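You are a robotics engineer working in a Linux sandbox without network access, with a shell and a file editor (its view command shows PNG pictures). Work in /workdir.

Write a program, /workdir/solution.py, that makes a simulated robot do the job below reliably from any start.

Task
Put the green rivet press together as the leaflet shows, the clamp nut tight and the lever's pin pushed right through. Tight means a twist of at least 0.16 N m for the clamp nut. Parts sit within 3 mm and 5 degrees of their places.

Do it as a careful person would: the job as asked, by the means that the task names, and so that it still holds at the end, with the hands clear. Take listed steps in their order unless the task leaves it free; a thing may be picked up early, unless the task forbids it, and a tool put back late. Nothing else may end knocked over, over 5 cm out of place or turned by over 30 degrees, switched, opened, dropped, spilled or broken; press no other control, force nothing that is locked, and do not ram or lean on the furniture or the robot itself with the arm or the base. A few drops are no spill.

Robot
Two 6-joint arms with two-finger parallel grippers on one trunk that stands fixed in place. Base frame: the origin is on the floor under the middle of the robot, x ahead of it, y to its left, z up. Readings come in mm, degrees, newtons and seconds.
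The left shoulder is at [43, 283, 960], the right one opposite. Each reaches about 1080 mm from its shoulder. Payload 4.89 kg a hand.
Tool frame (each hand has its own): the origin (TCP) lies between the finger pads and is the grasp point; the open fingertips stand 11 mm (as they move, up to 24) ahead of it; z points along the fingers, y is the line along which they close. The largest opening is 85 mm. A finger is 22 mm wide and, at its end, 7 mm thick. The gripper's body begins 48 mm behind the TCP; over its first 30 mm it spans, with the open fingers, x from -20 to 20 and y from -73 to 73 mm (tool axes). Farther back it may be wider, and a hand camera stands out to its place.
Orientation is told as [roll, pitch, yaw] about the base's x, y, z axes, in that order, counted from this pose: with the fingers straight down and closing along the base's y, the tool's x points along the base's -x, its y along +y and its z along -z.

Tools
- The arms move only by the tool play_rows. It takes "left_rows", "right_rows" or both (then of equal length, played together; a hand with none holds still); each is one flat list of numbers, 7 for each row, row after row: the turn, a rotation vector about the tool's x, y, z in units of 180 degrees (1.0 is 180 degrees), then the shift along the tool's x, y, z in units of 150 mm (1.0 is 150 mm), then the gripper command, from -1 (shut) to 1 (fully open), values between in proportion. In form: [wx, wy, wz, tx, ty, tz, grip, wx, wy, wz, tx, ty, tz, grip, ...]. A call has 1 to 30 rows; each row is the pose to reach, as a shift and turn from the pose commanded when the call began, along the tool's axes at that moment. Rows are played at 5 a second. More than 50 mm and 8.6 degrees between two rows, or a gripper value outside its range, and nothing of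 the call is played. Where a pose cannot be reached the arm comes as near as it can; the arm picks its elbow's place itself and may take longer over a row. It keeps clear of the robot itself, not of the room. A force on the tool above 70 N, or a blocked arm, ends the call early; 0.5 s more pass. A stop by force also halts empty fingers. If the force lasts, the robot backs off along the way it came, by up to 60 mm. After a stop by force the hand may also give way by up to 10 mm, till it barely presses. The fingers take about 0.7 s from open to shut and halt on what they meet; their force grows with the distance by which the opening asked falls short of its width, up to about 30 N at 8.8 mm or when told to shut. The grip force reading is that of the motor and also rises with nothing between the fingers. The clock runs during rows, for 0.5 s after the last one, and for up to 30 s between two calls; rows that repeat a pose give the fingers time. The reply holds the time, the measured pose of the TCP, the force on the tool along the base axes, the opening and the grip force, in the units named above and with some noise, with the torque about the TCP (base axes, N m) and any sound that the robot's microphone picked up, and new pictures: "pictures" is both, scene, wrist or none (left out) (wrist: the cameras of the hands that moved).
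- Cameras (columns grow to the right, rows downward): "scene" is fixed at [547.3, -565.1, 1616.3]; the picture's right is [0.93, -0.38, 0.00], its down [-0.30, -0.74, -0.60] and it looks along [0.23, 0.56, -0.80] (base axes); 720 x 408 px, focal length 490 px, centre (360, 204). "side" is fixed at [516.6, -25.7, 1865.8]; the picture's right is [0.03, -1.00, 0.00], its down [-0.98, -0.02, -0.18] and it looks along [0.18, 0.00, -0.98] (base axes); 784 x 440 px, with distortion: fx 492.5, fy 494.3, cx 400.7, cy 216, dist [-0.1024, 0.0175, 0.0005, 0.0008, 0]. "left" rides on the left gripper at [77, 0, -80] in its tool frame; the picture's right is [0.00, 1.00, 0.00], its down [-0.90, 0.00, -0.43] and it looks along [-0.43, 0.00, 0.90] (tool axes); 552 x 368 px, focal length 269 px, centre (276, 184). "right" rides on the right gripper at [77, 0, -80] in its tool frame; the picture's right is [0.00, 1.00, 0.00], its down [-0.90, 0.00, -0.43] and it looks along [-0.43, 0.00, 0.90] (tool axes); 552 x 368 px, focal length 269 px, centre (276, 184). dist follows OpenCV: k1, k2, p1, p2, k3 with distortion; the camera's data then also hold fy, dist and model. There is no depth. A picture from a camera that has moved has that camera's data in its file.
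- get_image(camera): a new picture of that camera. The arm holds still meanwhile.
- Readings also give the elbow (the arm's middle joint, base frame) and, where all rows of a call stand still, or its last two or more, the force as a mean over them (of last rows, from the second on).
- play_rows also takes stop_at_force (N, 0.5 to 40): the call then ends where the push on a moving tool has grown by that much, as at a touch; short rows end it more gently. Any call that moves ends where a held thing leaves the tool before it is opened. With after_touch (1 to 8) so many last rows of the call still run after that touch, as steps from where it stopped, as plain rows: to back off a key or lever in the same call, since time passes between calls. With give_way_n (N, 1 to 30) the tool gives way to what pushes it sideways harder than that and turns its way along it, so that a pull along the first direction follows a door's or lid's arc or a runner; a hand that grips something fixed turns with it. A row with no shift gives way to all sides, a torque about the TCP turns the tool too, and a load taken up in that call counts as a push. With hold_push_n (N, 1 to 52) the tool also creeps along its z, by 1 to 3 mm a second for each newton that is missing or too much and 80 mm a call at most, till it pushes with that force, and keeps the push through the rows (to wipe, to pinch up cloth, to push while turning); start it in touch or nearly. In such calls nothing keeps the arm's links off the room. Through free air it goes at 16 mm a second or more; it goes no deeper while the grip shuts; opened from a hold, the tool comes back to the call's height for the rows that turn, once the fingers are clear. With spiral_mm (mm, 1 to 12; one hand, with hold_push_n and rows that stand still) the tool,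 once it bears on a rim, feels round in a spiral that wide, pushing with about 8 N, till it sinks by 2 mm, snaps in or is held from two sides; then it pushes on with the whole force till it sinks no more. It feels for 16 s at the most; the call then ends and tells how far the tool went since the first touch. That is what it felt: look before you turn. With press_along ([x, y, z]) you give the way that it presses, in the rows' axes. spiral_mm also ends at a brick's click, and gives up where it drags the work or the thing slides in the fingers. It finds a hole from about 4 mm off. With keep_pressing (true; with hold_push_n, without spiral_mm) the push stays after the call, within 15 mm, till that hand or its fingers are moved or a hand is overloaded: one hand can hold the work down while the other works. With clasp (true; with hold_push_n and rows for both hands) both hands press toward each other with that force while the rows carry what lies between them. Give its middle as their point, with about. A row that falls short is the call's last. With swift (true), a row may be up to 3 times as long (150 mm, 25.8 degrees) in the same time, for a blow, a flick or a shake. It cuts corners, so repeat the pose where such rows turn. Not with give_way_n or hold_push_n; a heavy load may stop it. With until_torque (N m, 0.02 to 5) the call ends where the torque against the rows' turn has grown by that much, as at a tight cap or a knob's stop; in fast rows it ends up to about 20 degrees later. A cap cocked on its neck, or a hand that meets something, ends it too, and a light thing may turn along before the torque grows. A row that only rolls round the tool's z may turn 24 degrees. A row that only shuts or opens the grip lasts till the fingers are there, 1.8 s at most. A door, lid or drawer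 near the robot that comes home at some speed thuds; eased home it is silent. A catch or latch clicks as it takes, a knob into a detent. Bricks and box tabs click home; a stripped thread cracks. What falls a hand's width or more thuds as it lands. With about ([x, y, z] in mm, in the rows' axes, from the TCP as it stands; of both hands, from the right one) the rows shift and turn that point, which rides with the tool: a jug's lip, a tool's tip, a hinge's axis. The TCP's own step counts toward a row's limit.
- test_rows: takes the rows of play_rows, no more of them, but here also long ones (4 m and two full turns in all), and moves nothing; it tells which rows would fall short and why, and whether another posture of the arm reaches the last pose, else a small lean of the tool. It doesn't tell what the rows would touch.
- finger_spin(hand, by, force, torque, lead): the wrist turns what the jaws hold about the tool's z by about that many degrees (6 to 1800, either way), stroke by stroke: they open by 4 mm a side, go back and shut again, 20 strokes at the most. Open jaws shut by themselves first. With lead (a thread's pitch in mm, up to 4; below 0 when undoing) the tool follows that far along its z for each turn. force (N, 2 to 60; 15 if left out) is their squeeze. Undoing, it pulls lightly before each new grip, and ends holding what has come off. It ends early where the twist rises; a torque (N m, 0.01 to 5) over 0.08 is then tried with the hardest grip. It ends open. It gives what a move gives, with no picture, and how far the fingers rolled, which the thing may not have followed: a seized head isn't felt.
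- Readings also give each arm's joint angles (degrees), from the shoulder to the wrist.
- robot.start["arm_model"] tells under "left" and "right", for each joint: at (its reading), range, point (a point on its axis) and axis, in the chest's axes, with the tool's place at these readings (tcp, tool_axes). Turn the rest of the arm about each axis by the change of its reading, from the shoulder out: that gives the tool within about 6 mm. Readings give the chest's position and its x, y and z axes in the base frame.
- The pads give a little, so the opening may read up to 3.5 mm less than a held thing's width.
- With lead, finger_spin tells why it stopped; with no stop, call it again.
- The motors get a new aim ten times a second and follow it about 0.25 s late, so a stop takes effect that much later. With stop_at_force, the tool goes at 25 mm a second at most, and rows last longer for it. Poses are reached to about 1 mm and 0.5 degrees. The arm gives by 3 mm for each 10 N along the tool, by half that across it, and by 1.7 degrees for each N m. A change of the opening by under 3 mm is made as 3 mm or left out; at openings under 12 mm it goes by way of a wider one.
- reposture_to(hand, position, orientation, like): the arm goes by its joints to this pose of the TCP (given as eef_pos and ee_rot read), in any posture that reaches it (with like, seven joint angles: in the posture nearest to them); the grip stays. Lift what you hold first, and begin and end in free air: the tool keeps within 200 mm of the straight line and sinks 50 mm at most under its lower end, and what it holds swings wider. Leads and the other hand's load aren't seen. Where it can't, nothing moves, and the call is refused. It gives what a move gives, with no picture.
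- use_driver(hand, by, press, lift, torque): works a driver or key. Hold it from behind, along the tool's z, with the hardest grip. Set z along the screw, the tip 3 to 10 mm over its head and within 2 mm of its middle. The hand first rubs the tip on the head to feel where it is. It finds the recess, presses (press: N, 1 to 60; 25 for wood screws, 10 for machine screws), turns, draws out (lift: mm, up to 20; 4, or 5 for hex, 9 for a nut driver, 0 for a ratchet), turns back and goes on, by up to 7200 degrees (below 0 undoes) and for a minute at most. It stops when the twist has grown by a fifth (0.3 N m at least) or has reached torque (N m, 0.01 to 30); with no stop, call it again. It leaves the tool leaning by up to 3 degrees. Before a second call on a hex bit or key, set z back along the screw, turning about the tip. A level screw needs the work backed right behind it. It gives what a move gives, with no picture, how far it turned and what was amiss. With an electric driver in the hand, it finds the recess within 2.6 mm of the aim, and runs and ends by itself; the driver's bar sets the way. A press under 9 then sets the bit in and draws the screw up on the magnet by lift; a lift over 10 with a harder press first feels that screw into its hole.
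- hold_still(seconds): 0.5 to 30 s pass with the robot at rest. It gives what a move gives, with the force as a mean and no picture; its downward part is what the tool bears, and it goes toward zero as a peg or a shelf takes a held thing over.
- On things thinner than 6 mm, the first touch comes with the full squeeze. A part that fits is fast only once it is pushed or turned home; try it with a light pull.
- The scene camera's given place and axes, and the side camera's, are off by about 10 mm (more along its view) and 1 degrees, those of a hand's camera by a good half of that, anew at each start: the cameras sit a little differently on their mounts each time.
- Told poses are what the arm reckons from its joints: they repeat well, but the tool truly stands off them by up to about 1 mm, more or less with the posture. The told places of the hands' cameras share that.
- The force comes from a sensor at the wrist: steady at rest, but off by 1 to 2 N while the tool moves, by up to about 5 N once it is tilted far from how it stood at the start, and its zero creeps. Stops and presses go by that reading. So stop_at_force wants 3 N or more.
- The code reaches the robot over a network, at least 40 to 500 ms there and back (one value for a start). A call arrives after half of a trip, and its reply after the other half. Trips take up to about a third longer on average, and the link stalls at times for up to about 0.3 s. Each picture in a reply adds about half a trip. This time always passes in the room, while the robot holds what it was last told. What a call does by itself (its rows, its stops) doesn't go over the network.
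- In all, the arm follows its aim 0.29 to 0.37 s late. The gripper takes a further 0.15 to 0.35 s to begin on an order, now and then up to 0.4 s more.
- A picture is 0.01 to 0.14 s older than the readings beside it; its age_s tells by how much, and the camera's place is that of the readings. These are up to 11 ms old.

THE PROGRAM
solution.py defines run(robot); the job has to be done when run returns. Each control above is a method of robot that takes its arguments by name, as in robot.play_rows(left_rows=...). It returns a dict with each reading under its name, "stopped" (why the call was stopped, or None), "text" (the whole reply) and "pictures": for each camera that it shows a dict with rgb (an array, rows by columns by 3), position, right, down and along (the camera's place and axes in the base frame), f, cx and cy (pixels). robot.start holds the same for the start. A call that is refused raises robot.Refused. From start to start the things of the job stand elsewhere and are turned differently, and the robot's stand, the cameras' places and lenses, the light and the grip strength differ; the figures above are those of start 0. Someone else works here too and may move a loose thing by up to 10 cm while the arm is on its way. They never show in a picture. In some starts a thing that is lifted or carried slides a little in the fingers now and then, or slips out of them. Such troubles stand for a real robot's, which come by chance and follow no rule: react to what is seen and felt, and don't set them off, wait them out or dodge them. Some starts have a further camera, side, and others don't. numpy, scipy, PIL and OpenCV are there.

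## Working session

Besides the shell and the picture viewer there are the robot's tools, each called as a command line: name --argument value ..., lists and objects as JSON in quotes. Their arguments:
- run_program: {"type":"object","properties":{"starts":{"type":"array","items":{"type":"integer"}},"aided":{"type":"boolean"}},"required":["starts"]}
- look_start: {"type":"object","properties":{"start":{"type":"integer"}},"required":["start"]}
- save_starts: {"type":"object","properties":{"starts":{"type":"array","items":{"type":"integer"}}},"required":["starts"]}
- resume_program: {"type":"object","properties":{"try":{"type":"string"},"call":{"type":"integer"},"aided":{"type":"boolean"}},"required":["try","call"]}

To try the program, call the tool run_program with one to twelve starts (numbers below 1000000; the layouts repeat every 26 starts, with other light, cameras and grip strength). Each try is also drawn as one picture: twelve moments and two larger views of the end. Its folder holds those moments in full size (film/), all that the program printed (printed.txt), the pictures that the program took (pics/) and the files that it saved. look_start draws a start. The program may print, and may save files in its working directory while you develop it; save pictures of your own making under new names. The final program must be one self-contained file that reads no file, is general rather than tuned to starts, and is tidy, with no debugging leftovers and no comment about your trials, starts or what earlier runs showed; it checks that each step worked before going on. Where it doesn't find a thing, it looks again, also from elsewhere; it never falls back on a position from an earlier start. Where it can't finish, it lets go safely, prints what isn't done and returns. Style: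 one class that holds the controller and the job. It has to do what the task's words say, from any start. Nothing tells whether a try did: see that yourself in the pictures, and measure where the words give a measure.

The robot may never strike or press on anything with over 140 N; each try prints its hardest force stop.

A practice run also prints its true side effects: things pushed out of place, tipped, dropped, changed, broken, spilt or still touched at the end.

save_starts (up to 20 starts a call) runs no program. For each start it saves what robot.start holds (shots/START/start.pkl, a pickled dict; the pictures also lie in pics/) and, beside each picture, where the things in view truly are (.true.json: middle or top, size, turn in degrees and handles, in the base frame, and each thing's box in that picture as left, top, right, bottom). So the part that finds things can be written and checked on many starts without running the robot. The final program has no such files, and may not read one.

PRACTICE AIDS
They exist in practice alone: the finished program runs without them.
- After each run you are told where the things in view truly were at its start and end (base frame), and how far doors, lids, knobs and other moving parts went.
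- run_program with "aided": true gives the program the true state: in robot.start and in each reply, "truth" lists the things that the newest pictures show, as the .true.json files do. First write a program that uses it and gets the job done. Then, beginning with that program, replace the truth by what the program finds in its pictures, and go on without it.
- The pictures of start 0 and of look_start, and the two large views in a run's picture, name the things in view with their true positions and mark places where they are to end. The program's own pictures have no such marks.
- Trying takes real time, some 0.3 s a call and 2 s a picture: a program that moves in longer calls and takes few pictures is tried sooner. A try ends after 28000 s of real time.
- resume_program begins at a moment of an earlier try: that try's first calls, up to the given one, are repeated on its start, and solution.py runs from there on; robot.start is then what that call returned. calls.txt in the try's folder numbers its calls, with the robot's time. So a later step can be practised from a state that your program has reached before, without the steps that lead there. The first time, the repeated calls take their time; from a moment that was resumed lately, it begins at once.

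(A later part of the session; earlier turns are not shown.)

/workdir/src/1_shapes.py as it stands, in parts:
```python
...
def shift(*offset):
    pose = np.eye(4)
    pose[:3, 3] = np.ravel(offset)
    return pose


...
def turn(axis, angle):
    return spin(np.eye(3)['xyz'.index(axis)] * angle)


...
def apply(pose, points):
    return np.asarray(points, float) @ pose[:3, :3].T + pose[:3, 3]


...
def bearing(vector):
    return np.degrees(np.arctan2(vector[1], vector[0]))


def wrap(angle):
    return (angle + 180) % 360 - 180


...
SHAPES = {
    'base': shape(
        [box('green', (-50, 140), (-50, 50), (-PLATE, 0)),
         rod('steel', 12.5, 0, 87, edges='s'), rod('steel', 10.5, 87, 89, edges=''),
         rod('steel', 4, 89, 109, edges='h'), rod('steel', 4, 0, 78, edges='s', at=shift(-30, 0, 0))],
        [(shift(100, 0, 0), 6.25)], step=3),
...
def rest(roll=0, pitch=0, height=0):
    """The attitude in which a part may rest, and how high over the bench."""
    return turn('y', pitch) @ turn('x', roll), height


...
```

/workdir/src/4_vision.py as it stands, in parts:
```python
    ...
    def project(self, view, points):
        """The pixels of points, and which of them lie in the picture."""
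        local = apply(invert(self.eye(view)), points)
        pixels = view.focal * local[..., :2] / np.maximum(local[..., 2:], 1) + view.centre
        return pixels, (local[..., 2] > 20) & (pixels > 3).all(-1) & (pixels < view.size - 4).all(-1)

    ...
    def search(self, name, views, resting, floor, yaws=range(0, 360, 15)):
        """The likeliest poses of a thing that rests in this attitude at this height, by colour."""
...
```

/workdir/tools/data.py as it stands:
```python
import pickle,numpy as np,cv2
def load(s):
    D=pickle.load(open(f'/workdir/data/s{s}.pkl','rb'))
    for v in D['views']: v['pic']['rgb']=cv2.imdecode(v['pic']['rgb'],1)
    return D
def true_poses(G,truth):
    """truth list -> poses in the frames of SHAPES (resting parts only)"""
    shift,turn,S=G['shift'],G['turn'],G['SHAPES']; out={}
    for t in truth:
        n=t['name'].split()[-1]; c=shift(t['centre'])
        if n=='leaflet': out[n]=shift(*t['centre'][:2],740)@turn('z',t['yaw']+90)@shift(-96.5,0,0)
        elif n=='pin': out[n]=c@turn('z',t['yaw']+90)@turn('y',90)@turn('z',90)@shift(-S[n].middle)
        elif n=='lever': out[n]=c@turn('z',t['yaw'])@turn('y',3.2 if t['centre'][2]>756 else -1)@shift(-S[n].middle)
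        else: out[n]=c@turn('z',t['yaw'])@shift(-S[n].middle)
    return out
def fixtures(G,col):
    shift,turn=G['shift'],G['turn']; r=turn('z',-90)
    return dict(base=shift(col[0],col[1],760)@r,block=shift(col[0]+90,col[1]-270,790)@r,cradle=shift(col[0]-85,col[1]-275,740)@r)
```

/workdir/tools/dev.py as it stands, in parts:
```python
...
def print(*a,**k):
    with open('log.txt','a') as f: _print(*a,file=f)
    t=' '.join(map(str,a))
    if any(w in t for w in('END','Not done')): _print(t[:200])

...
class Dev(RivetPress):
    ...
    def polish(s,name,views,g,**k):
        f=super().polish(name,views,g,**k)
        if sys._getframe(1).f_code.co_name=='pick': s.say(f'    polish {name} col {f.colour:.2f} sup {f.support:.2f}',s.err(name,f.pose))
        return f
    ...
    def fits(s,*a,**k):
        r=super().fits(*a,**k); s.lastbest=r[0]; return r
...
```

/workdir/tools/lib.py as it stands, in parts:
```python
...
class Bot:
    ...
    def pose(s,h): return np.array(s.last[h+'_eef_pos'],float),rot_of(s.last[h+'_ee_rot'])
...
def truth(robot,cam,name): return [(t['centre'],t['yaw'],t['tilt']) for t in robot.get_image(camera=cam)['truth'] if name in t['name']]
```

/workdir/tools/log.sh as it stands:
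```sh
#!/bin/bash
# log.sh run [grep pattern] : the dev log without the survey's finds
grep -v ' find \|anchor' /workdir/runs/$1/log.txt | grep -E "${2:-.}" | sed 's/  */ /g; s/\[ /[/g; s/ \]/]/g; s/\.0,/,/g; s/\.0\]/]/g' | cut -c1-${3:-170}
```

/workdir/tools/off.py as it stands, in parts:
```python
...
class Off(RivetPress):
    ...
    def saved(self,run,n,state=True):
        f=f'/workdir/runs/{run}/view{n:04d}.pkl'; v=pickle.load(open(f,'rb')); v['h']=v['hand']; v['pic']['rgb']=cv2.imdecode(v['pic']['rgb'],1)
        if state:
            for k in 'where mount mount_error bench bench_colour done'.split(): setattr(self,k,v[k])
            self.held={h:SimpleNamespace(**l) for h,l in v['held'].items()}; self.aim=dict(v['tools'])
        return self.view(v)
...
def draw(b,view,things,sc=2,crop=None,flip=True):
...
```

```bash
cd /workdir && tools/log.sh 045_start55 . 190 | sed -n '/LAID ram/,$p' | head -22; echo ...; tools/log.sh 045_start55 . 260 | awk -F'[[ ]' '$2>1560 && $2<2045' | grep -v ' head \[' | head -70
```

```text
[544 1468s] LAID ram [893.2 341.8 745.8] [-0.9 0.4 0.1]
[544 1468s] LOSE ram err [135. 114. -81.9] true [715, 246, 832] yaw -3 tilt 0
[556 1493s] refind spring [789.3 100.9 864.9] up 1.0 views 3 col 0.62 sup 0.67 err [0.3 -0.1 0.9] 19s
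[556 1493s] sits spring True [-0.8 1.2 -0.3] sup 0.67 col 0.61 views 3 worth 0.32 least 0.00 err [0.8 0.6 -0.2] true [789, 101, 864] yaw -89 tilt 179
[560 1519s] refind ram [850.9 357.8 750.1] up 0.1 views 1 col 0.35 sup 0.45 err [1.9 2.8 0.1] 7s
[563 1527s] refind ram [848.5 351.4 750.1] up 0.1 views 2 col 0.38 sup 0.47 err [-0.5 -3.6 0.1] 12s
[566 1544s] refind ram [1073.9 349.1 750.1] up 0.1 views 3 col 0.65 sup 0.63 err [224.9 -5.9 0.1] 15s
[570 1567s] refind ram [963.5 113.4 770.3] up 0.1 views 4 col 0.27 sup 0.55 err [114.5 -241.6 20.3] 28s
[596 1634s] refind ram [1013. 252.4 750.1] up 0.1 views 10 col 0.51 sup 0.52 err [164. -102.6 0.1] 23s
[602 1672s] refind ram [847.5 351.5 751.6] up 0.1 views 11 col 0.45 sup 0.50 err [-1.5 -3.5 1.6] 48s
[602 1672s] plan ram left cost 4.3 open 46 w 28 pick [793.3 371.2 774.5] yaw -20 lean 45 -> [786.8 86. 904.5] yaw -105 lean -37 2s
[605 1704s] polish ram col 0.47 sup 0.66 err [-4.1 1.8 1.6] true [849, 355, 750] yaw 79 tilt 84
[608 1709s] polish ram col 0.00 sup 0.34 err [-15.7 -19.7 1.6] true [849, 355, 750] yaw 79 tilt 84
[608 1709s] LOSE ram err [-4.1 1.8 1.6] true [849, 355, 750] yaw 79 tilt 84
[612 1716s] refind ram [847.8 350.7 750.1] up 0.1 views 1 col 0.37 sup 0.45 err [-1.2 -4.3 0.1] 6s
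[615 1725s] refind ram [850.6 357.4 750.1] up 0.1 views 2 col 0.39 sup 0.45 err [1.6 2.4 0.1] 12s
[619 1742s] refind ram [1074.6 349.7 750.1] up 0.1 views 3 col 0.62 sup 0.47 err [225.6 -5.3 0.1] 29s
[623 1766s] refind ram [1079.5 347.9 750.1] up -0.1 views 4 col 0.59 sup 0.47 err [230.5 -7.1 0.1] 28s
[649 1834s] refind ram [848. 351.5 750.2] up 0.1 views 10 col 0.44 sup 0.43 err [-1. -3.5 0.2] 27s
[657 1874s] refind ram [848. 351.4 750.2] up 0.1 views 11 col 0.44 sup 0.43 err [-1. -3.6 0.2] 29s
[661 1906s] refind ram [1079.8 347.9 750.2] up -0.1 views 12 col 0.58 sup 0.47 err [230.8 -7.1 0.2] 25s
[666 1945s] refind ram [848.7 353.5 749.3] up 0.1 views 13 col 0.51 sup 0.49 err [-0.3 -1.5 -0.7] 28s
...
[1574 5318s] refind ram [848.2 352. 750.3] up 0.1 views 10 col 0.48 sup 0.49 err [-0.8 -3. 0.3] 23s
[1574 5318s] plan ram left cost 4.8 open 46 w 28 pick [795.7 371.7 772.4] yaw -21 lean 40 -> [786.2 84. 902.] yaw -105 lean -45 1s
[1580 5357s] polish ram col 0.35 sup 0.58 err [-6.3 2.7 0.4] true [849, 355, 750] yaw 79 tilt 84
[1583 5362s] polish ram col 0.14 sup 0.49 err [-6.7 6. 0.4] true [849, 355, 750] yaw 79 tilt 84
[1583 5362s] LOSE ram err [-6.3 2.7 0.4] true [849, 355, 750] yaw 79 tilt 84
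[1589 5371s] refind ram [848.2 351.5 750.1] up 0.1 views 1 col 0.35 sup 0.49 err [-0.8 -3.5 0.1] 6s
[1592 5380s] refind ram [848.2 351.4 750.1] up 0.1 views 2 col 0.38 sup 0.50 err [-0.8 -3.6 0.1] 11s
[1595 5396s] refind ram [1074.6 349.6 750.1] up 0.1 views 3 col 0.63 sup 0.57 err [225.6 -5.4 0.1] 15s
[1599 5420s] refind ram [848. 351.7 750.3] up 0.1 views 4 col 0.39 sup 0.51 err [-1. -3.3 0.3] 17s
[1599 5420s] plan ram left cost 4.8 open 46 w 28 pick [795.4 371. 772.4] yaw -20 lean 40 -> [786.2 84. 902.] yaw -105 lean -45 1s
[1603 5446s] polish ram col 0.42 sup 0.49 err [2.4 -0.1 0.3] true [849, 355, 750] yaw 79 tilt 84
[1608 5453s] polish ram col 0.38 sup 0.42 err [2.4 -0.3 0.3] true [849, 355, 750] yaw 79 tilt 84
[1614 5463s] hold ram gap 26.8 F 23.8 shift [0.1 0.1 0.] turn [0. -0. 0.] sup 0.18 DOUBT err [2.8 -0.9 0.3] true [849, 355, 795] yaw 80 tilt 84
[1619 5475s] hold ram gap 26.8 F 23.5 shift [-1.5 0.3 -3.2] turn [-0. -6.5 -0.] sup 0.58 DOUBT err [-0.2 -4.1 -1.7] true [791, 101, 936] yaw 42 tilt 2
[1625 5486s] SHORT [694.3 147.6 988.5] [611.1 -91.8 1066.9] time_s: 5486.5 | left_eef_pos: [786.2, 83.5, 991] | left_ee_rot: [0.2, 44.8, -105.1] | left_ft_force: [-1.7, -1.4, 3.2] | left_wrist_torque: [-0.32, -0.01, -0.07] | left_finger_gap: 26.8 | left_grip_f
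[1629 5491s] SHORT [627.9 135.9 1010.2] [611.1 -91.8 1066.9] time_s: 5491.1 | left_eef_pos: [786.3, 83.5, 991] | left_ee_rot: [0.2, 44.8, -105.1] | left_ft_force: [-1.5, -1.4, 2.8] | left_wrist_torque: [-0.29, 0.01, -0.05] | left_finger_gap: 26.8 | left_grip_f
[1633 5496s] SHORT [563.4 153.2 1035.6] [611.1 -91.8 1066.9] time_s: 5495.6 | left_eef_pos: [786.2, 83.5, 991] | left_ee_rot: [0.2, 44.8, -105.1] | left_ft_force: [-1.8, -1.6, 2.6] | left_wrist_torque: [-0.26, -0.02, -0.07] | left_finger_gap: 26.8 | left_grip_
[1637 5500s] SHORT [627.1 186.5 1091.2] [611.2 -91.6 1071.6] time_s: 5499.9 | left_eef_pos: [786.2, 83.5, 991] | left_ee_rot: [0.2, 44.8, -105.1] | left_ft_force: [-1.7, -1.4, 2.6] | left_wrist_torque: [-0.28, -0.01, -0.06] | left_finger_gap: 26.8 | left_grip_
[1637 5500s] ACROSS ram [611.2, -91.6, 1071.6] [-7.8, -30.9, -15.2] 24s
[1639 5500s] hold ram gap 26.8 F 23.5 shift [0.6 -0.4 0.5] turn [0. 0. 0.] sup 0.51 err [0.1 -0.4 -2.9] true [791, 101, 936] yaw 42 tilt 2
[1640 5503s] correct ram 1.81 [-0.1 -1.8 -0.6] [0.5 0.2 0.]
[1642 5503s] hold ram gap 26.8 F 24.2 shift [15.7 0.3 7.5] turn [0. 25.4 0.] sup 0.61 err [4.7 15.4 2.7] true [791, 101, 936] yaw 42 tilt 2
[1643 5509s] correct ram 39.17 [1.9 7.4 4.3] [-24.1 6.8 0.1]
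[1645 5509s] hold ram gap 26.8 F 23.5 shift [-13.6 0.1 -8.8] turn [0. -23.5 0.] sup 0.80 err [0.2 0.2 -0.4] true [786, 84, 938] yaw 40 tilt 23
[1646 5514s] correct ram 35.74 [-1.8 -7.3 -7.6] [22.6 -6.3 -0.1]
[1648 5514s] hold ram gap 26.8 F 23.9 shift [0.3 -0.4 0.8] turn [0. 0. 0.] sup 0.52 err [0.8 1. -0.4] true [790, 100, 932] yaw 42 tilt 1
[1649 5517s] correct ram 1.93 [0.4 -1.5 0.9] [-0.1 0.1 0.]
[1739 5663s] push ram PECKS 69.9 67.7 71.7 70.3 69.9 68.7 68.4 67.7 69.1 70.2 69.0 70.5 68.6 69.4 70.2 71.1 70.4 71.7 69.1 67.9 70.6 71.7 69.9 [-1.6, -1.4, 2.2]
[1739 5663s] TROUBLE RuntimeError('the ram does not go in') ['fit', 'fit', 'insert', 'insert']
[1743 5671s] STEP fit ram cpu 2260
[1761 5708s] refind spring [790.7 99. 864.6] up 1.0 views 3 col 0.67 sup 0.90 err [-0.3 0. 0.6] 20s
[1761 5708s] sits spring True [-0.5 -1.1 1.1] sup 0.88 col 0.68 views 3 worth 0.61 least 0.00 err [-0.3 0.1 0.5] true [791, 99, 864] yaw -88 tilt 179
[1768 5746s] hold ram gap 26.4 F 23.5 shift [-1.9 0.3 -1.3] turn [0. -6.1 0.] sup 0.55 DOUBT err [-3.4 -7.4 0.2] true [794, 104, 932] yaw 27 tilt 6
[1773 5757s] SHORT [562. 154. 1033.3] [554.1 50.2 1059.9] time_s: 5756.8 | left_eef_pos: [783, 83.7, 988.4] | left_ee_rot: [-0.1, 43.1, -120.2] | left_ft_force: [-0.7, -1.7, 1] | left_wrist_torque: [-0.04, 0.1, 0.09] | left_finger_gap: 26.4 | left_grip_force: 
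[1773 5757s] ACROSS ram [554.1, 50.2, 1059.9] [-2.3, -45, -11.3] 11s
[1775 5757s] hold ram gap 26.4 F 23.7 shift [3.5 -0.1 3.7] turn [0. 4.8 0.] sup 0.80 err [0.1 -0.7 0.2] true [794, 104, 932] yaw 27 tilt 6
[1776 5761s] correct ram 9.35 [-0.9 -0.7 2.1] [-3.8 2.5 0.]
[1778 5761s] hold ram gap 26.4 F 23.8 shift [-0. 0.1 -0.2] turn [0. 0. 0.] sup 0.78 err [-0.1 -0. 1.] true [791, 99, 932] yaw 27 tilt 2
[1779 5763s] correct ram 0.78 [-0.4 0.3 -0.1] [-0.5 0.1 0.]
[1868 5904s] push ram PECKS 67.3 70.7 66.9 60.5 64.4 67.9 71.3 74.6 70.9 73.3 63.2 53.2 55.9 53.2 56.8 59.6 63.2 67.1 62.0 66.5 64.5 68.2 66.6 [-0.7, -2.1, 2.3]
[1868 5904s] TROUBLE RuntimeError('the ram does not go in') ['fit', 'fit', 'insert', 'insert']
[1872 5913s] STEP fit ram cpu 2285
[1889 5946s] refind spring [790.1 99.6 864.6] up 1.0 views 3 col 0.65 sup 0.89 err [0.1 -0.4 0.6] 20s
[1889 5946s] sits spring True [-0.3 -0.1 0.8] sup 0.91 col 0.65 views 3 worth 0.62 least 0.00 err [0.2 -0.4 0.5] true [790, 100, 864] yaw -89 tilt 179
[1896 5984s] hold ram gap 26.4 F 23.4 shift [-5.8 0.3 -4.7] turn [0. -11.4 0.] sup 0.53 DOUBT err [-3.5 -7.9 0.8] true [791, 101, 932] yaw 27 tilt 2
[1901 5995s] SHORT [556.7 147.1 1034.5] [550.2 48.7 1060.2] time_s: 5995.4 | left_eef_pos: [782, 84, 990.8] | left_ee_rot: [-0.4, 38.6, -120.8] | left_ft_force: [-1.2, -2, 1.6] | left_wrist_torque: [-0.01, 0.05, 0.08] | left_finger_gap: 26.4 | left_grip_force:
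[1905 6001s] SHORT [782.1 -148.6 1034.5] [573.6 28.7 1059.9] time_s: 6000.8 | left_eef_pos: [782.1, 83.9, 990.8] | left_ee_rot: [-0.4, 38.6, -120.8] | left_ft_force: [-1, -2.3, 1.5] | left_wrist_torque: [0.04, 0.07, 0.11] | left_finger_gap: 26.4 | left_grip_fo
[1905 6001s] ACROSS ram [573.6, 28.7, 1059.9] [-4.1, -39.7, -0.6] 16s
[1907 6001s] hold ram gap 26.4 F 23.7 shift [0.4 -0.1 0.2] turn [0. 0. 0.] sup 0.72 err [0.2 -0. 0.8] true [791, 100, 932] yaw 27 tilt 2
[1908 6005s] correct ram 2.27 [-1.8 -0.8 -0.] [-0.2 0.1 0.]
[1910 6005s] hold ram gap 26.4 F 24.7 shift [-0.2 -0. 0.1] turn [0. 0. 0.] sup 0.71 err [-0.4 -0.8 0.] true [791, 100, 932] yaw 27 tilt 2
[1911 6008s] correct ram 0.72 [0.1 -0.2 0.6] [-0.2 0.1 0.]
[2012 6160s] push ram PECKS 85.7 79.0 80.9 84.6 88.5 64.2 68.5 72.2 76.2 79.3 82.1 85.6 88.5 92.6 96.2 99.5 84.7 82.2 84.4 82.2 85.6 82.4 85.8 [-1, -2.5, 1]
[2012 6160s] TROUBLE RuntimeError('the ram does not go in') ['fit', 'fit', 'insert', 'insert']
[2021 6173s] SHORT [520.2 -420. 1060.] [573.9 28.7 1098.8] time_s: 6173.4 | left_eef_pos: [780.9, 81.8, 1027.8] | left_ee_rot: [-0.3, 37.9, -120.7] | left_ft_force: [-0.6, -2.6, 1.2] | left_wrist_torque: [0.08, 0.09, 0.13] | left_finger_gap: 26.0 | left_grip_f
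[2028 6184s] LOSE ram err [-1.8 -2.7 37.2] true [791, 100, 932] yaw 27 tilt 2
[2029 6185s] STEP fit ram cpu 2312
[2042 6212s] refind ram [581.9 52.2 770.1] up 0.1 views 3 col 0.52 sup 0.25 err [-208.1 -46.8 -73.9] 10s
[2042 6212s] sits ram True [0. -0.3 1.1] sup 0.74 col 0.67 views 3 worth 0.43 least 0.03 err [0.7 0.7 0.6] true [790, 99, 844] yaw 14 tilt 1
[2043 6223s] STEP fit lever cpu 2322
[2043 6223s] plan lever right cost 1.4 open 28 w 10 pick [773. -137.2 771.] yaw -259 lean 20 -> [790.2 22.2 927.8] yaw 90 lean 18 0s
[2043 6223s] plan pin left cost 5.5 open 36 w 18 pick [830.1 -188.8 767.4] yaw -9 lean 40 -> [747.3 136.2 920.7] yaw -0 lean 40 1s
```

```bash
cd /workdir && tools/log.sh 045_start56 . 250 | sed -n '/LAID ram/,/STEP fit lever/p' | grep -v ' head \['; grep -h STOP runs/045*/log.txt | cut -c1-200
```

```text
[568 1618s] LAID ram [714.5 105.4 746.2] [-0.3 0.9 0.1]
[568 1618s] LOSE ram err [-222. 278. -81.4] true [922, -128, 832] yaw 100 tilt 0
[584 1654s] refind spring [840.7 -50. 865.1] up 1.0 views 3 col 0.70 sup 0.85 err [0.7 0. 1.1] 40s
[584 1654s] sits spring True [0.2 0.2 1.] sup 0.84 col 0.68 views 3 worth 0.55 least 0.00 err [0.8 0.1 0.8] true [840, -50, 864] yaw -99 tilt 1
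[591 1690s] refind ram [697.8 148.5 750.5] up 0.1 views 1 col 0.49 sup 0.55 err [-2.2 -0.5 0.5] 7s
[594 1700s] refind ram [698.2 148.7 750.5] up 0.1 views 2 col 0.53 sup 0.60 err [-1.8 -0.3 0.5] 13s
[594 1700s] plan ram left cost 5.8 open 46 w 28 pick [685.7 198.5 772.7] yaw -76 lean 30 -> [828.2 -62.7 896.9] yaw -135 lean -55 1s
[597 1720s] polish ram col 0.22 sup 0.75 err [0.5 -0.5 0.5] true [700, 149, 750] yaw -161 tilt 84
[600 1725s] polish ram col 0.10 sup 0.69 err [0.4 -0.8 0.5] true [700, 149, 750] yaw -161 tilt 84
[600 1725s] LOSE ram err [0.5 -0.5 0.5] true [700, 149, 750] yaw -161 tilt 84
[604 1734s] refind ram [703.6 150.3 750.5] up 0.1 views 1 col 0.48 sup 0.54 err [3.6 1.3 0.5] 9s
[608 1744s] refind ram [703.6 150.2 750.5] up 0.1 views 2 col 0.48 sup 0.57 err [3.6 1.2 0.5] 25s
[608 1744s] plan ram left cost 6.8 open 46 w 28 pick [684.8 203. 772.5] yaw -70 lean 40 -> [828.6 -62.4 901.6] yaw -135 lean -45 1s
[611 1765s] polish ram col 0.25 sup 0.32 err [-0.6 0.9 0.5] true [700, 149, 750] yaw -161 tilt 84
[611 1765s] LOSE ram err [3.6 1.2 0.5] true [700, 149, 750] yaw -161 tilt 84
[617 1776s] refind ram [699.5 149. 750.6] up 0.1 views 1 col 0.51 sup 0.52 err [-0.5 -0. 0.6] 15s
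[621 1788s] refind ram [700.1 149.2 750.5] up 0.1 views 2 col 0.51 sup 0.70 err [0.1 0.2 0.5] 25s
[621 1788s] plan ram left cost 6.8 open 46 w 28 pick [683.2 202.7 772.6] yaw -72 lean 40 -> [828.6 -62.4 901.6] yaw -135 lean -45 2s
[625 1809s] polish ram col 0.17 sup 0.55 err [-0.2 -0.6 0.5] true [700, 149, 750] yaw -161 tilt 84
[628 1814s] polish ram col 0.20 sup 0.49 err [-2.2 5. 0.5] true [700, 149, 750] yaw -161 tilt 84
[634 1825s] hold ram gap 25.7 F 23.8 shift [-20.3 -0. -10.3] turn [-0. -24.8 -0.] sup 0.45 DOUBT err [-0.1 -3.7 21.] true [700, 149, 795] yaw -161 tilt 84
[638 1836s] hold ram gap 25.7 F 23.9 shift [-16.2 -0.6 9.7] turn [0. -8.4 0.] sup 0.59 DOUBT err [-7.1 -4.5 -13.] true [844, -49, 958] yaw 143 tilt 6
[643 1847s] SHORT [666.4 108.4 1046.3] [580. -203.5 1059.5] time_s: 1846.7 | left_eef_pos: [828.5, -63.7, 1020.6] | left_ee_rot: [-0.8, 45.4, -135.6] | left_ft_force: [0.7, 0.6, -2.1] | left_wrist_torque: [-0.03, 0.1, -0.06] | left_finger_gap: 25.7 |
[648 1856s] SHORT [832. -245.7 1102.] [660.6 -232.3 1018.] time_s: 1856.3 | left_eef_pos: [828.5, -63.5, 1020.6] | left_ee_rot: [-0.8, 45.4, -135.6] | left_ft_force: [0.6, 0.5, -2] | left_wrist_torque: [-0.03, 0.1, -0.07] | left_finger_gap: 25.7 | le
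[648 1856s] ACROSS ram [660.6, -232.3, 1018] [1.3, -13, 30.1] 21s
[650 1856s] hold ram gap 25.7 F 23.8 shift [-16.8 0.1 10.5] turn [-0. -8.5 -0.] sup 0.70 err [-6.6 -4.8 -14.1] true [844, -49, 958] yaw 143 tilt 6
[651 1860s] correct ram 16.29 [-4.8 -4.3 -13.6] [5.7 -5.8 -0.1]
[653 1860s] hold ram gap 25.7 F 23.8 shift [0. 0. -0.] turn [-0. -0. -0.] sup 0.67 err [-6.5 -4.9 -14.] true [844, -49, 958] yaw 143 tilt 6
[654 1864s] correct ram 16.11 [-3.6 -2.8 -14.3] [5.7 -5.8 -0.1]
[656 1864s] hold ram gap 25.7 F 23.8 shift [0. 0. -0.1] turn [-0. -0. -0.] sup 0.68 err [-6.5 -4.9 -13.9] true [844, -49, 958] yaw 143 tilt 6
[657 1868s] correct ram 16.42 [-1.8 -1.4 -15.] [5.8 -5.7 -0.1]
[659 1868s] hold ram gap 25.7 F 24.1 shift [0. -0.1 -0.1] turn [-0. -0. -0.] sup 0.70 err [-6.6 -4.9 -13.9] true [844, -49, 958] yaw 143 tilt 6
[660 1872s] correct ram 16.47 [-0.2 0.1 -15.2] [5.8 -5.7 -0.1]
[787 2077s] push ram PECKS 89.0 92.0 95.3 98.2 101.2 104.3 106.2 109.7 113.1 116.4 119.3 122.7 126.7 129.6 133.7 137.2 140.2 143.5 146.5 149.8 152.9 155.9 159.5 [0.5, 1.2, -2.2]
[787 2077s] TROUBLE RuntimeError('the ram does not go in') ['fit', 'fit', 'insert', 'insert']
ram: the ram does not go in
[792 2085s] STEP fit ram cpu 416
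[792 2085s] TROUBLE RuntimeError('there is no free way for the left hand') ['inspect', 'look_at', 'park', 'travel']
ram: there is no free way for the left hand
[795 2092s] STEP fit ram cpu 418
[810 2127s] refind spring [840.4 -50.5 865.] up 1.0 views 3 col 0.72 sup 0.91 err [0.4 -0.5 1.] 27s
[810 2127s] sits spring True [0.2 -0.5 0.7] sup 0.92 col 0.71 views 3 worth 0.69 least 0.00 err [0.5 -0.2 0.6] true [840, -50, 864] yaw -99 tilt 1
[818 2169s] hold ram gap 25.7 F 23.5 shift [-0. -0.2 -0.1] turn [-0. 0. -0.] sup 0.46 DOUBT err [-5.6 -1.2 -14.8] true [846, -49, 948] yaw 128 tilt 14
[822 2181s] ACROSS ram [840.5, -217.3, 1008.1] [0.1, -55.1, 90.2] 12s
[824 2181s] hold ram gap 25.7 F 23.5 shift [16. 0. -4.] turn [-0. 13.1 -0.] sup 0.73 err [0.2 1.5 1.5] true [846, -49, 947] yaw 128 tilt 14
[825 2186s] correct ram 25.13 [6.7 4.2 -10.] [-6.8 11.7 0.1]
[827 2186s] hold ram gap 25.7 F 24.0 shift [-0.2 -0.1 -0.5] turn [0. -0. 0.] sup 0.79 err [0.6 1.2 0.8] true [839, -52, 933] yaw 129 tilt 1
[828 2190s] correct ram 1.59 [0.7 0.1 -0.9] [0.1 -0.4 -0.]
[830 2190s] hold ram gap 25.7 F 23.7 shift [-0. 0.1 0.1] turn [0. -0. 0.] sup 0.72 err [-0. 0.6 1.4] true [841, -52, 931] yaw 129 tilt 1
[831 2194s] correct ram 1.32 [-0.5 0.4 0.6] [0.3 0. 0.]
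[833 2194s] hold ram gap 25.7 F 23.8 shift [-0.1 0.1 0.] turn [-0. 0. -0.] sup 0.73 err [0.5 0.7 1.3] true [840, -51, 932] yaw 129 tilt 0
[834 2198s] correct ram 0.49 [0.4 -0.2 -0.2] [-0.1 0.2 0.]
[839 2214s] hold ram gap 25.7 F 23.6 shift [-1. 0.2 0.3] turn [-0. -0. -0.] sup 0.54 err [0.6 0.9 0.2] true [840, -50, 844] yaw 129 tilt 0
[839 2214s] push ram 0.4 [1, 1.3, 5.6]
[844 2229s] sits ram False [0. 0. 0.] sup 0.00 col 0.84 views 1 worth 0.00 least 0.00 err [0.5 -0.7 0.2] true [840, -49, 844] yaw 128 tilt 1
[856 2260s] refind ram [992.5 -53.8 750.6] up 0.1 views 3 col 0.41 sup 0.56 err [152.5 -4.8 -93.4] 30s
[856 2260s] sits ram True [-0.1 -0.2 -0.2] sup 0.80 col 0.72 views 3 worth 0.53 least 0.12 err [0.4 -0.9 0.] true [840, -49, 844] yaw 128 tilt 1
[857 2278s] STEP fit lever cpu 463
      STOP 487 stopped in row 19 (left hand): the torque grew by the amount asked; the commanded pose is now the measured one
      STOP 626 stopped in row 21 (left hand): the torque grew by the amount asked; the commanded pose is now the measured one
      STOP 867 stopped in row 17 (left hand): the held thing left the tool; the commanded pose is now the measured one
      STOP 417 stopped in row 22 (left hand): the torque grew by the amount asked; the commanded pose is now the measured one
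      STOP 459 stopped in row 4 (right hand): the held thing left the tool; the commanded pose is now the measured one
      STOP 432 stopped in row 22 (left hand): the torque grew by the amount asked; the commanded pose is now the measured one
      STOP 343 stopped in row 7 (left hand): the held thing left the tool; the commanded pose is now the measured one
      STOP 478 stopped in row 24 (left hand): the torque grew by the amount asked; the commanded pose is now the measured one
      STOP 519 stopped in row 4 (right hand): the held thing left the tool; the commanded pose is now the measured one
      STOP 632 stopped in row 8 (right hand): the held thing left the tool; the commanded pose is now the measured one
      STOP 779 stopped in row 7 (right hand): the held thing left the tool; the commanded pose is now the measured one
```

```bash
cd /workdir && export OMP_NUM_THREADS=1 OPENBLAS_NUM_THREADS=1 && cat tools/mont.py && cat > /tmp/d.py <<'EOF'
exec(open('/workdir/tools/off.py').read())
def true_ram(t,z):
    P=turn('z',t['yaw']+z)@turn('x',84.75); return shift(np.array(t['centre'])-apply(P,(0,0,47)))@P
ims=[]
for run,ns in (('045_start55',(560,563,566,605,608,1608)),('045_start56',(591,594,597,600,611,628))):
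    b=Off()
    for n in ns:
        v=b.saved(run,n); t=v.truth['ram']; P=true_ram(t,169 if run[-1]=='5' else 0)
        c=b.project(v,np.array([t['centre']]))[0][0]
        im=draw(b,v,{},sc=2,flip=False); ims.append(cv2.getRectSubPix(im,(380,380),tuple(map(float,c*2))))
b=Off(); v=b.saved('045_start54',264); ims.append(cv2.resize(draw(b,v,{},sc=1),(380,380)))
ims+= [ims[-1]*0]*3
cv2.imwrite('/tmp/o.png',np.vstack([np.hstack(ims[i:i+4]) for i in range(0,16,4)]))
EOF
python /tmp/d.py
```

```text
import sys, cv2, numpy as np
def mont(files, out, cols=2, scale=1.0, labels=True):
    ims=[]
    for f in files:
        im=cv2.imread(f) if isinstance(f,str) else f
        if im is None: continue
        im=cv2.resize(im,None,fx=scale,fy=scale,interpolation=cv2.INTER_CUBIC if scale>1 else cv2.INTER_AREA)
        if labels and isinstance(f,str): cv2.putText(im,f[-32:],(3,12),cv2.FONT_HERSHEY_SIMPLEX,0.4,(0,255,255),1)
        ims.append(im)
    h=max(i.shape[0] for i in ims); w=max(i.shape[1] for i in ims)
    rows=(len(ims)+cols-1)//cols
    M=np.zeros((rows*h,cols*w,3),np.uint8)
    for k,i in enumerate(ims):
        M[(k//cols)*h:(k//cols)*h+i.shape[0],(k%cols)*w:(k%cols)*w+i.shape[1]]=i
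    cv2.imwrite(out,M)
if __name__=='__main__':
    mont(sys.argv[4:],sys.argv[1],int(sys.argv[2]),float(sys.argv[3]))
```

View /tmp/o.png

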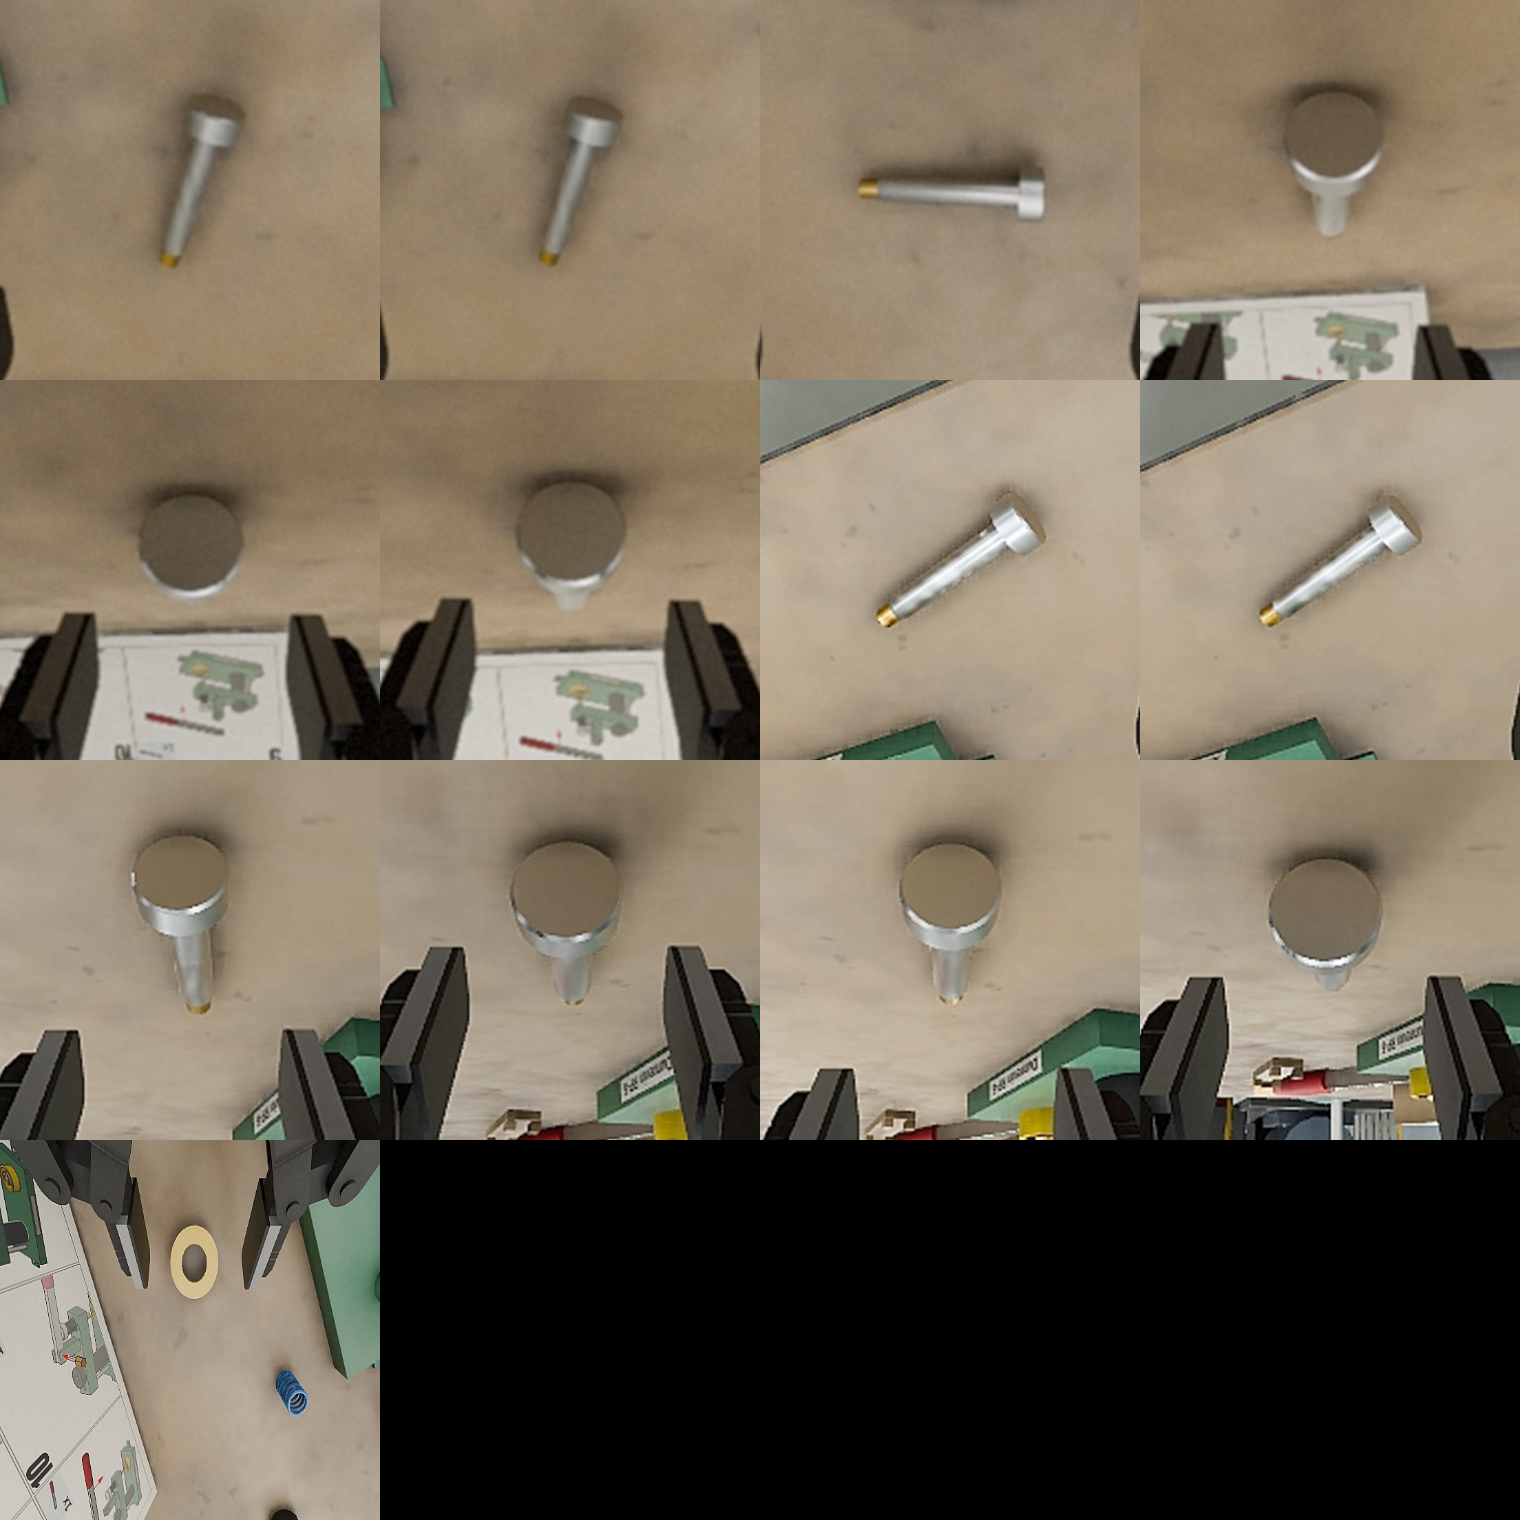

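```bash
cd /workdir && export OMP_NUM_THREADS=1 OPENBLAS_NUM_THREADS=1 && cat > /tmp/d.py <<'EOF'
exec(open('/workdir/tools/off.py').read())
ims=[]
for run,ns in (('045_start55',(560,563,566)),('045_start56',(591,594)),('045_start56',(604,608))):
    b=Off(); vs=[b.saved(run,n) for n in ns]; b.handled={'ram'}; t=vs[0].truth['ram']
    c=np.array(t['centre'])
    gs=b.search('ram',vs,rest(84.75)[0],b.bench.high)
    print(run,t['yaw'],[( (apply(g,SHAPES['ram'].middle)-c).round(1),round(bearing(g[:3,2]))) for g in gs])
    f=b.polish('ram',vs,gs); print(' found',apply(f.pose,SHAPES['ram'].middle)-c,round(bearing(f.pose[:3,2]),1),round(f.support,2),round(f.colour,2))
    for tilt in (84.75,84):
      for dy in (0,):
        P=turn('z',t['yaw']+(180 if run[-1]=='5' else 0)+dy)@turn('x',tilt)
        if abs(wrap(bearing(P[:3,2])-bearing(gs[0][:3,2])))>90: P=turn('z',180)@P
        P=shift(c-apply(P,(0,0,47)))@P
        g=b.fits('ram',vs,[P],(1,1,1,.5,.5,1))[0]; print('  true',tilt,apply(g.pose,SHAPES['ram'].middle)-c,round(bearing(g.pose[:3,2]),1),round(g.support,2),round(g.colour,2))
    for Q in (f.pose,g.pose): ims.append(draw(b,vs[1],{'ram':Q},sc=4,crop=480,flip=False))
cv2.imwrite('/tmp/o.png',np.hstack([np.vstack(ims[i:i+2]) for i in range(0,6,2)]))
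EOF
python /tmp/d.py
```

```text
045_start55 79.0 [(array([0.1, 2.1, 0.1]), 162), (array([235.9,  -5.3,   0.1]), -177), (array([157. , -57.4,   0.1]), 81), (array([ 147.3, -113.7,    0.1]), 74)]
 found [224.   -5.9   0.1] 176.7 0.62 0.66
  true 84.75 [0.8 0.5 0. ] 168.6 0.35 0.37
  true 84 [0.7 0.4 0.1] 168.9 0.32 0.38
045_start56 -161.0 [(array([-1.7,  1.2,  0.6]), 108), (array([-5.6, 31.9,  0.6]), -84), (array([0.5, 5.1, 0.6]), -75), (array([  3.6, -14.4,   0.6]), 109)]
 found [-1.9 -0.3  0.5] 104.2 0.62 0.54
  true 84.75 [0.3 0.3 0.1] 107.7 0.72 0.54
  true 84 [0.2 0.4 0.3] 107.8 0.72 0.55
045_start56 -161.0 [(array([1.3, 0.2, 0.6]), 111), (array([-5.1, 27. ,  0.6]), -83), (array([0.3, 4.6, 0.6]), -73), (array([  1.9, -19.7,   0.6]), 103)]
 found [0.2 0.2 0.6] 107.5 0.7 0.51
  true 84.75 [0.3 0.2 0.1] 107.8 0.7 0.53
  true 84 [0.2 0.3 0.3] 107.8 0.7 0.53
```

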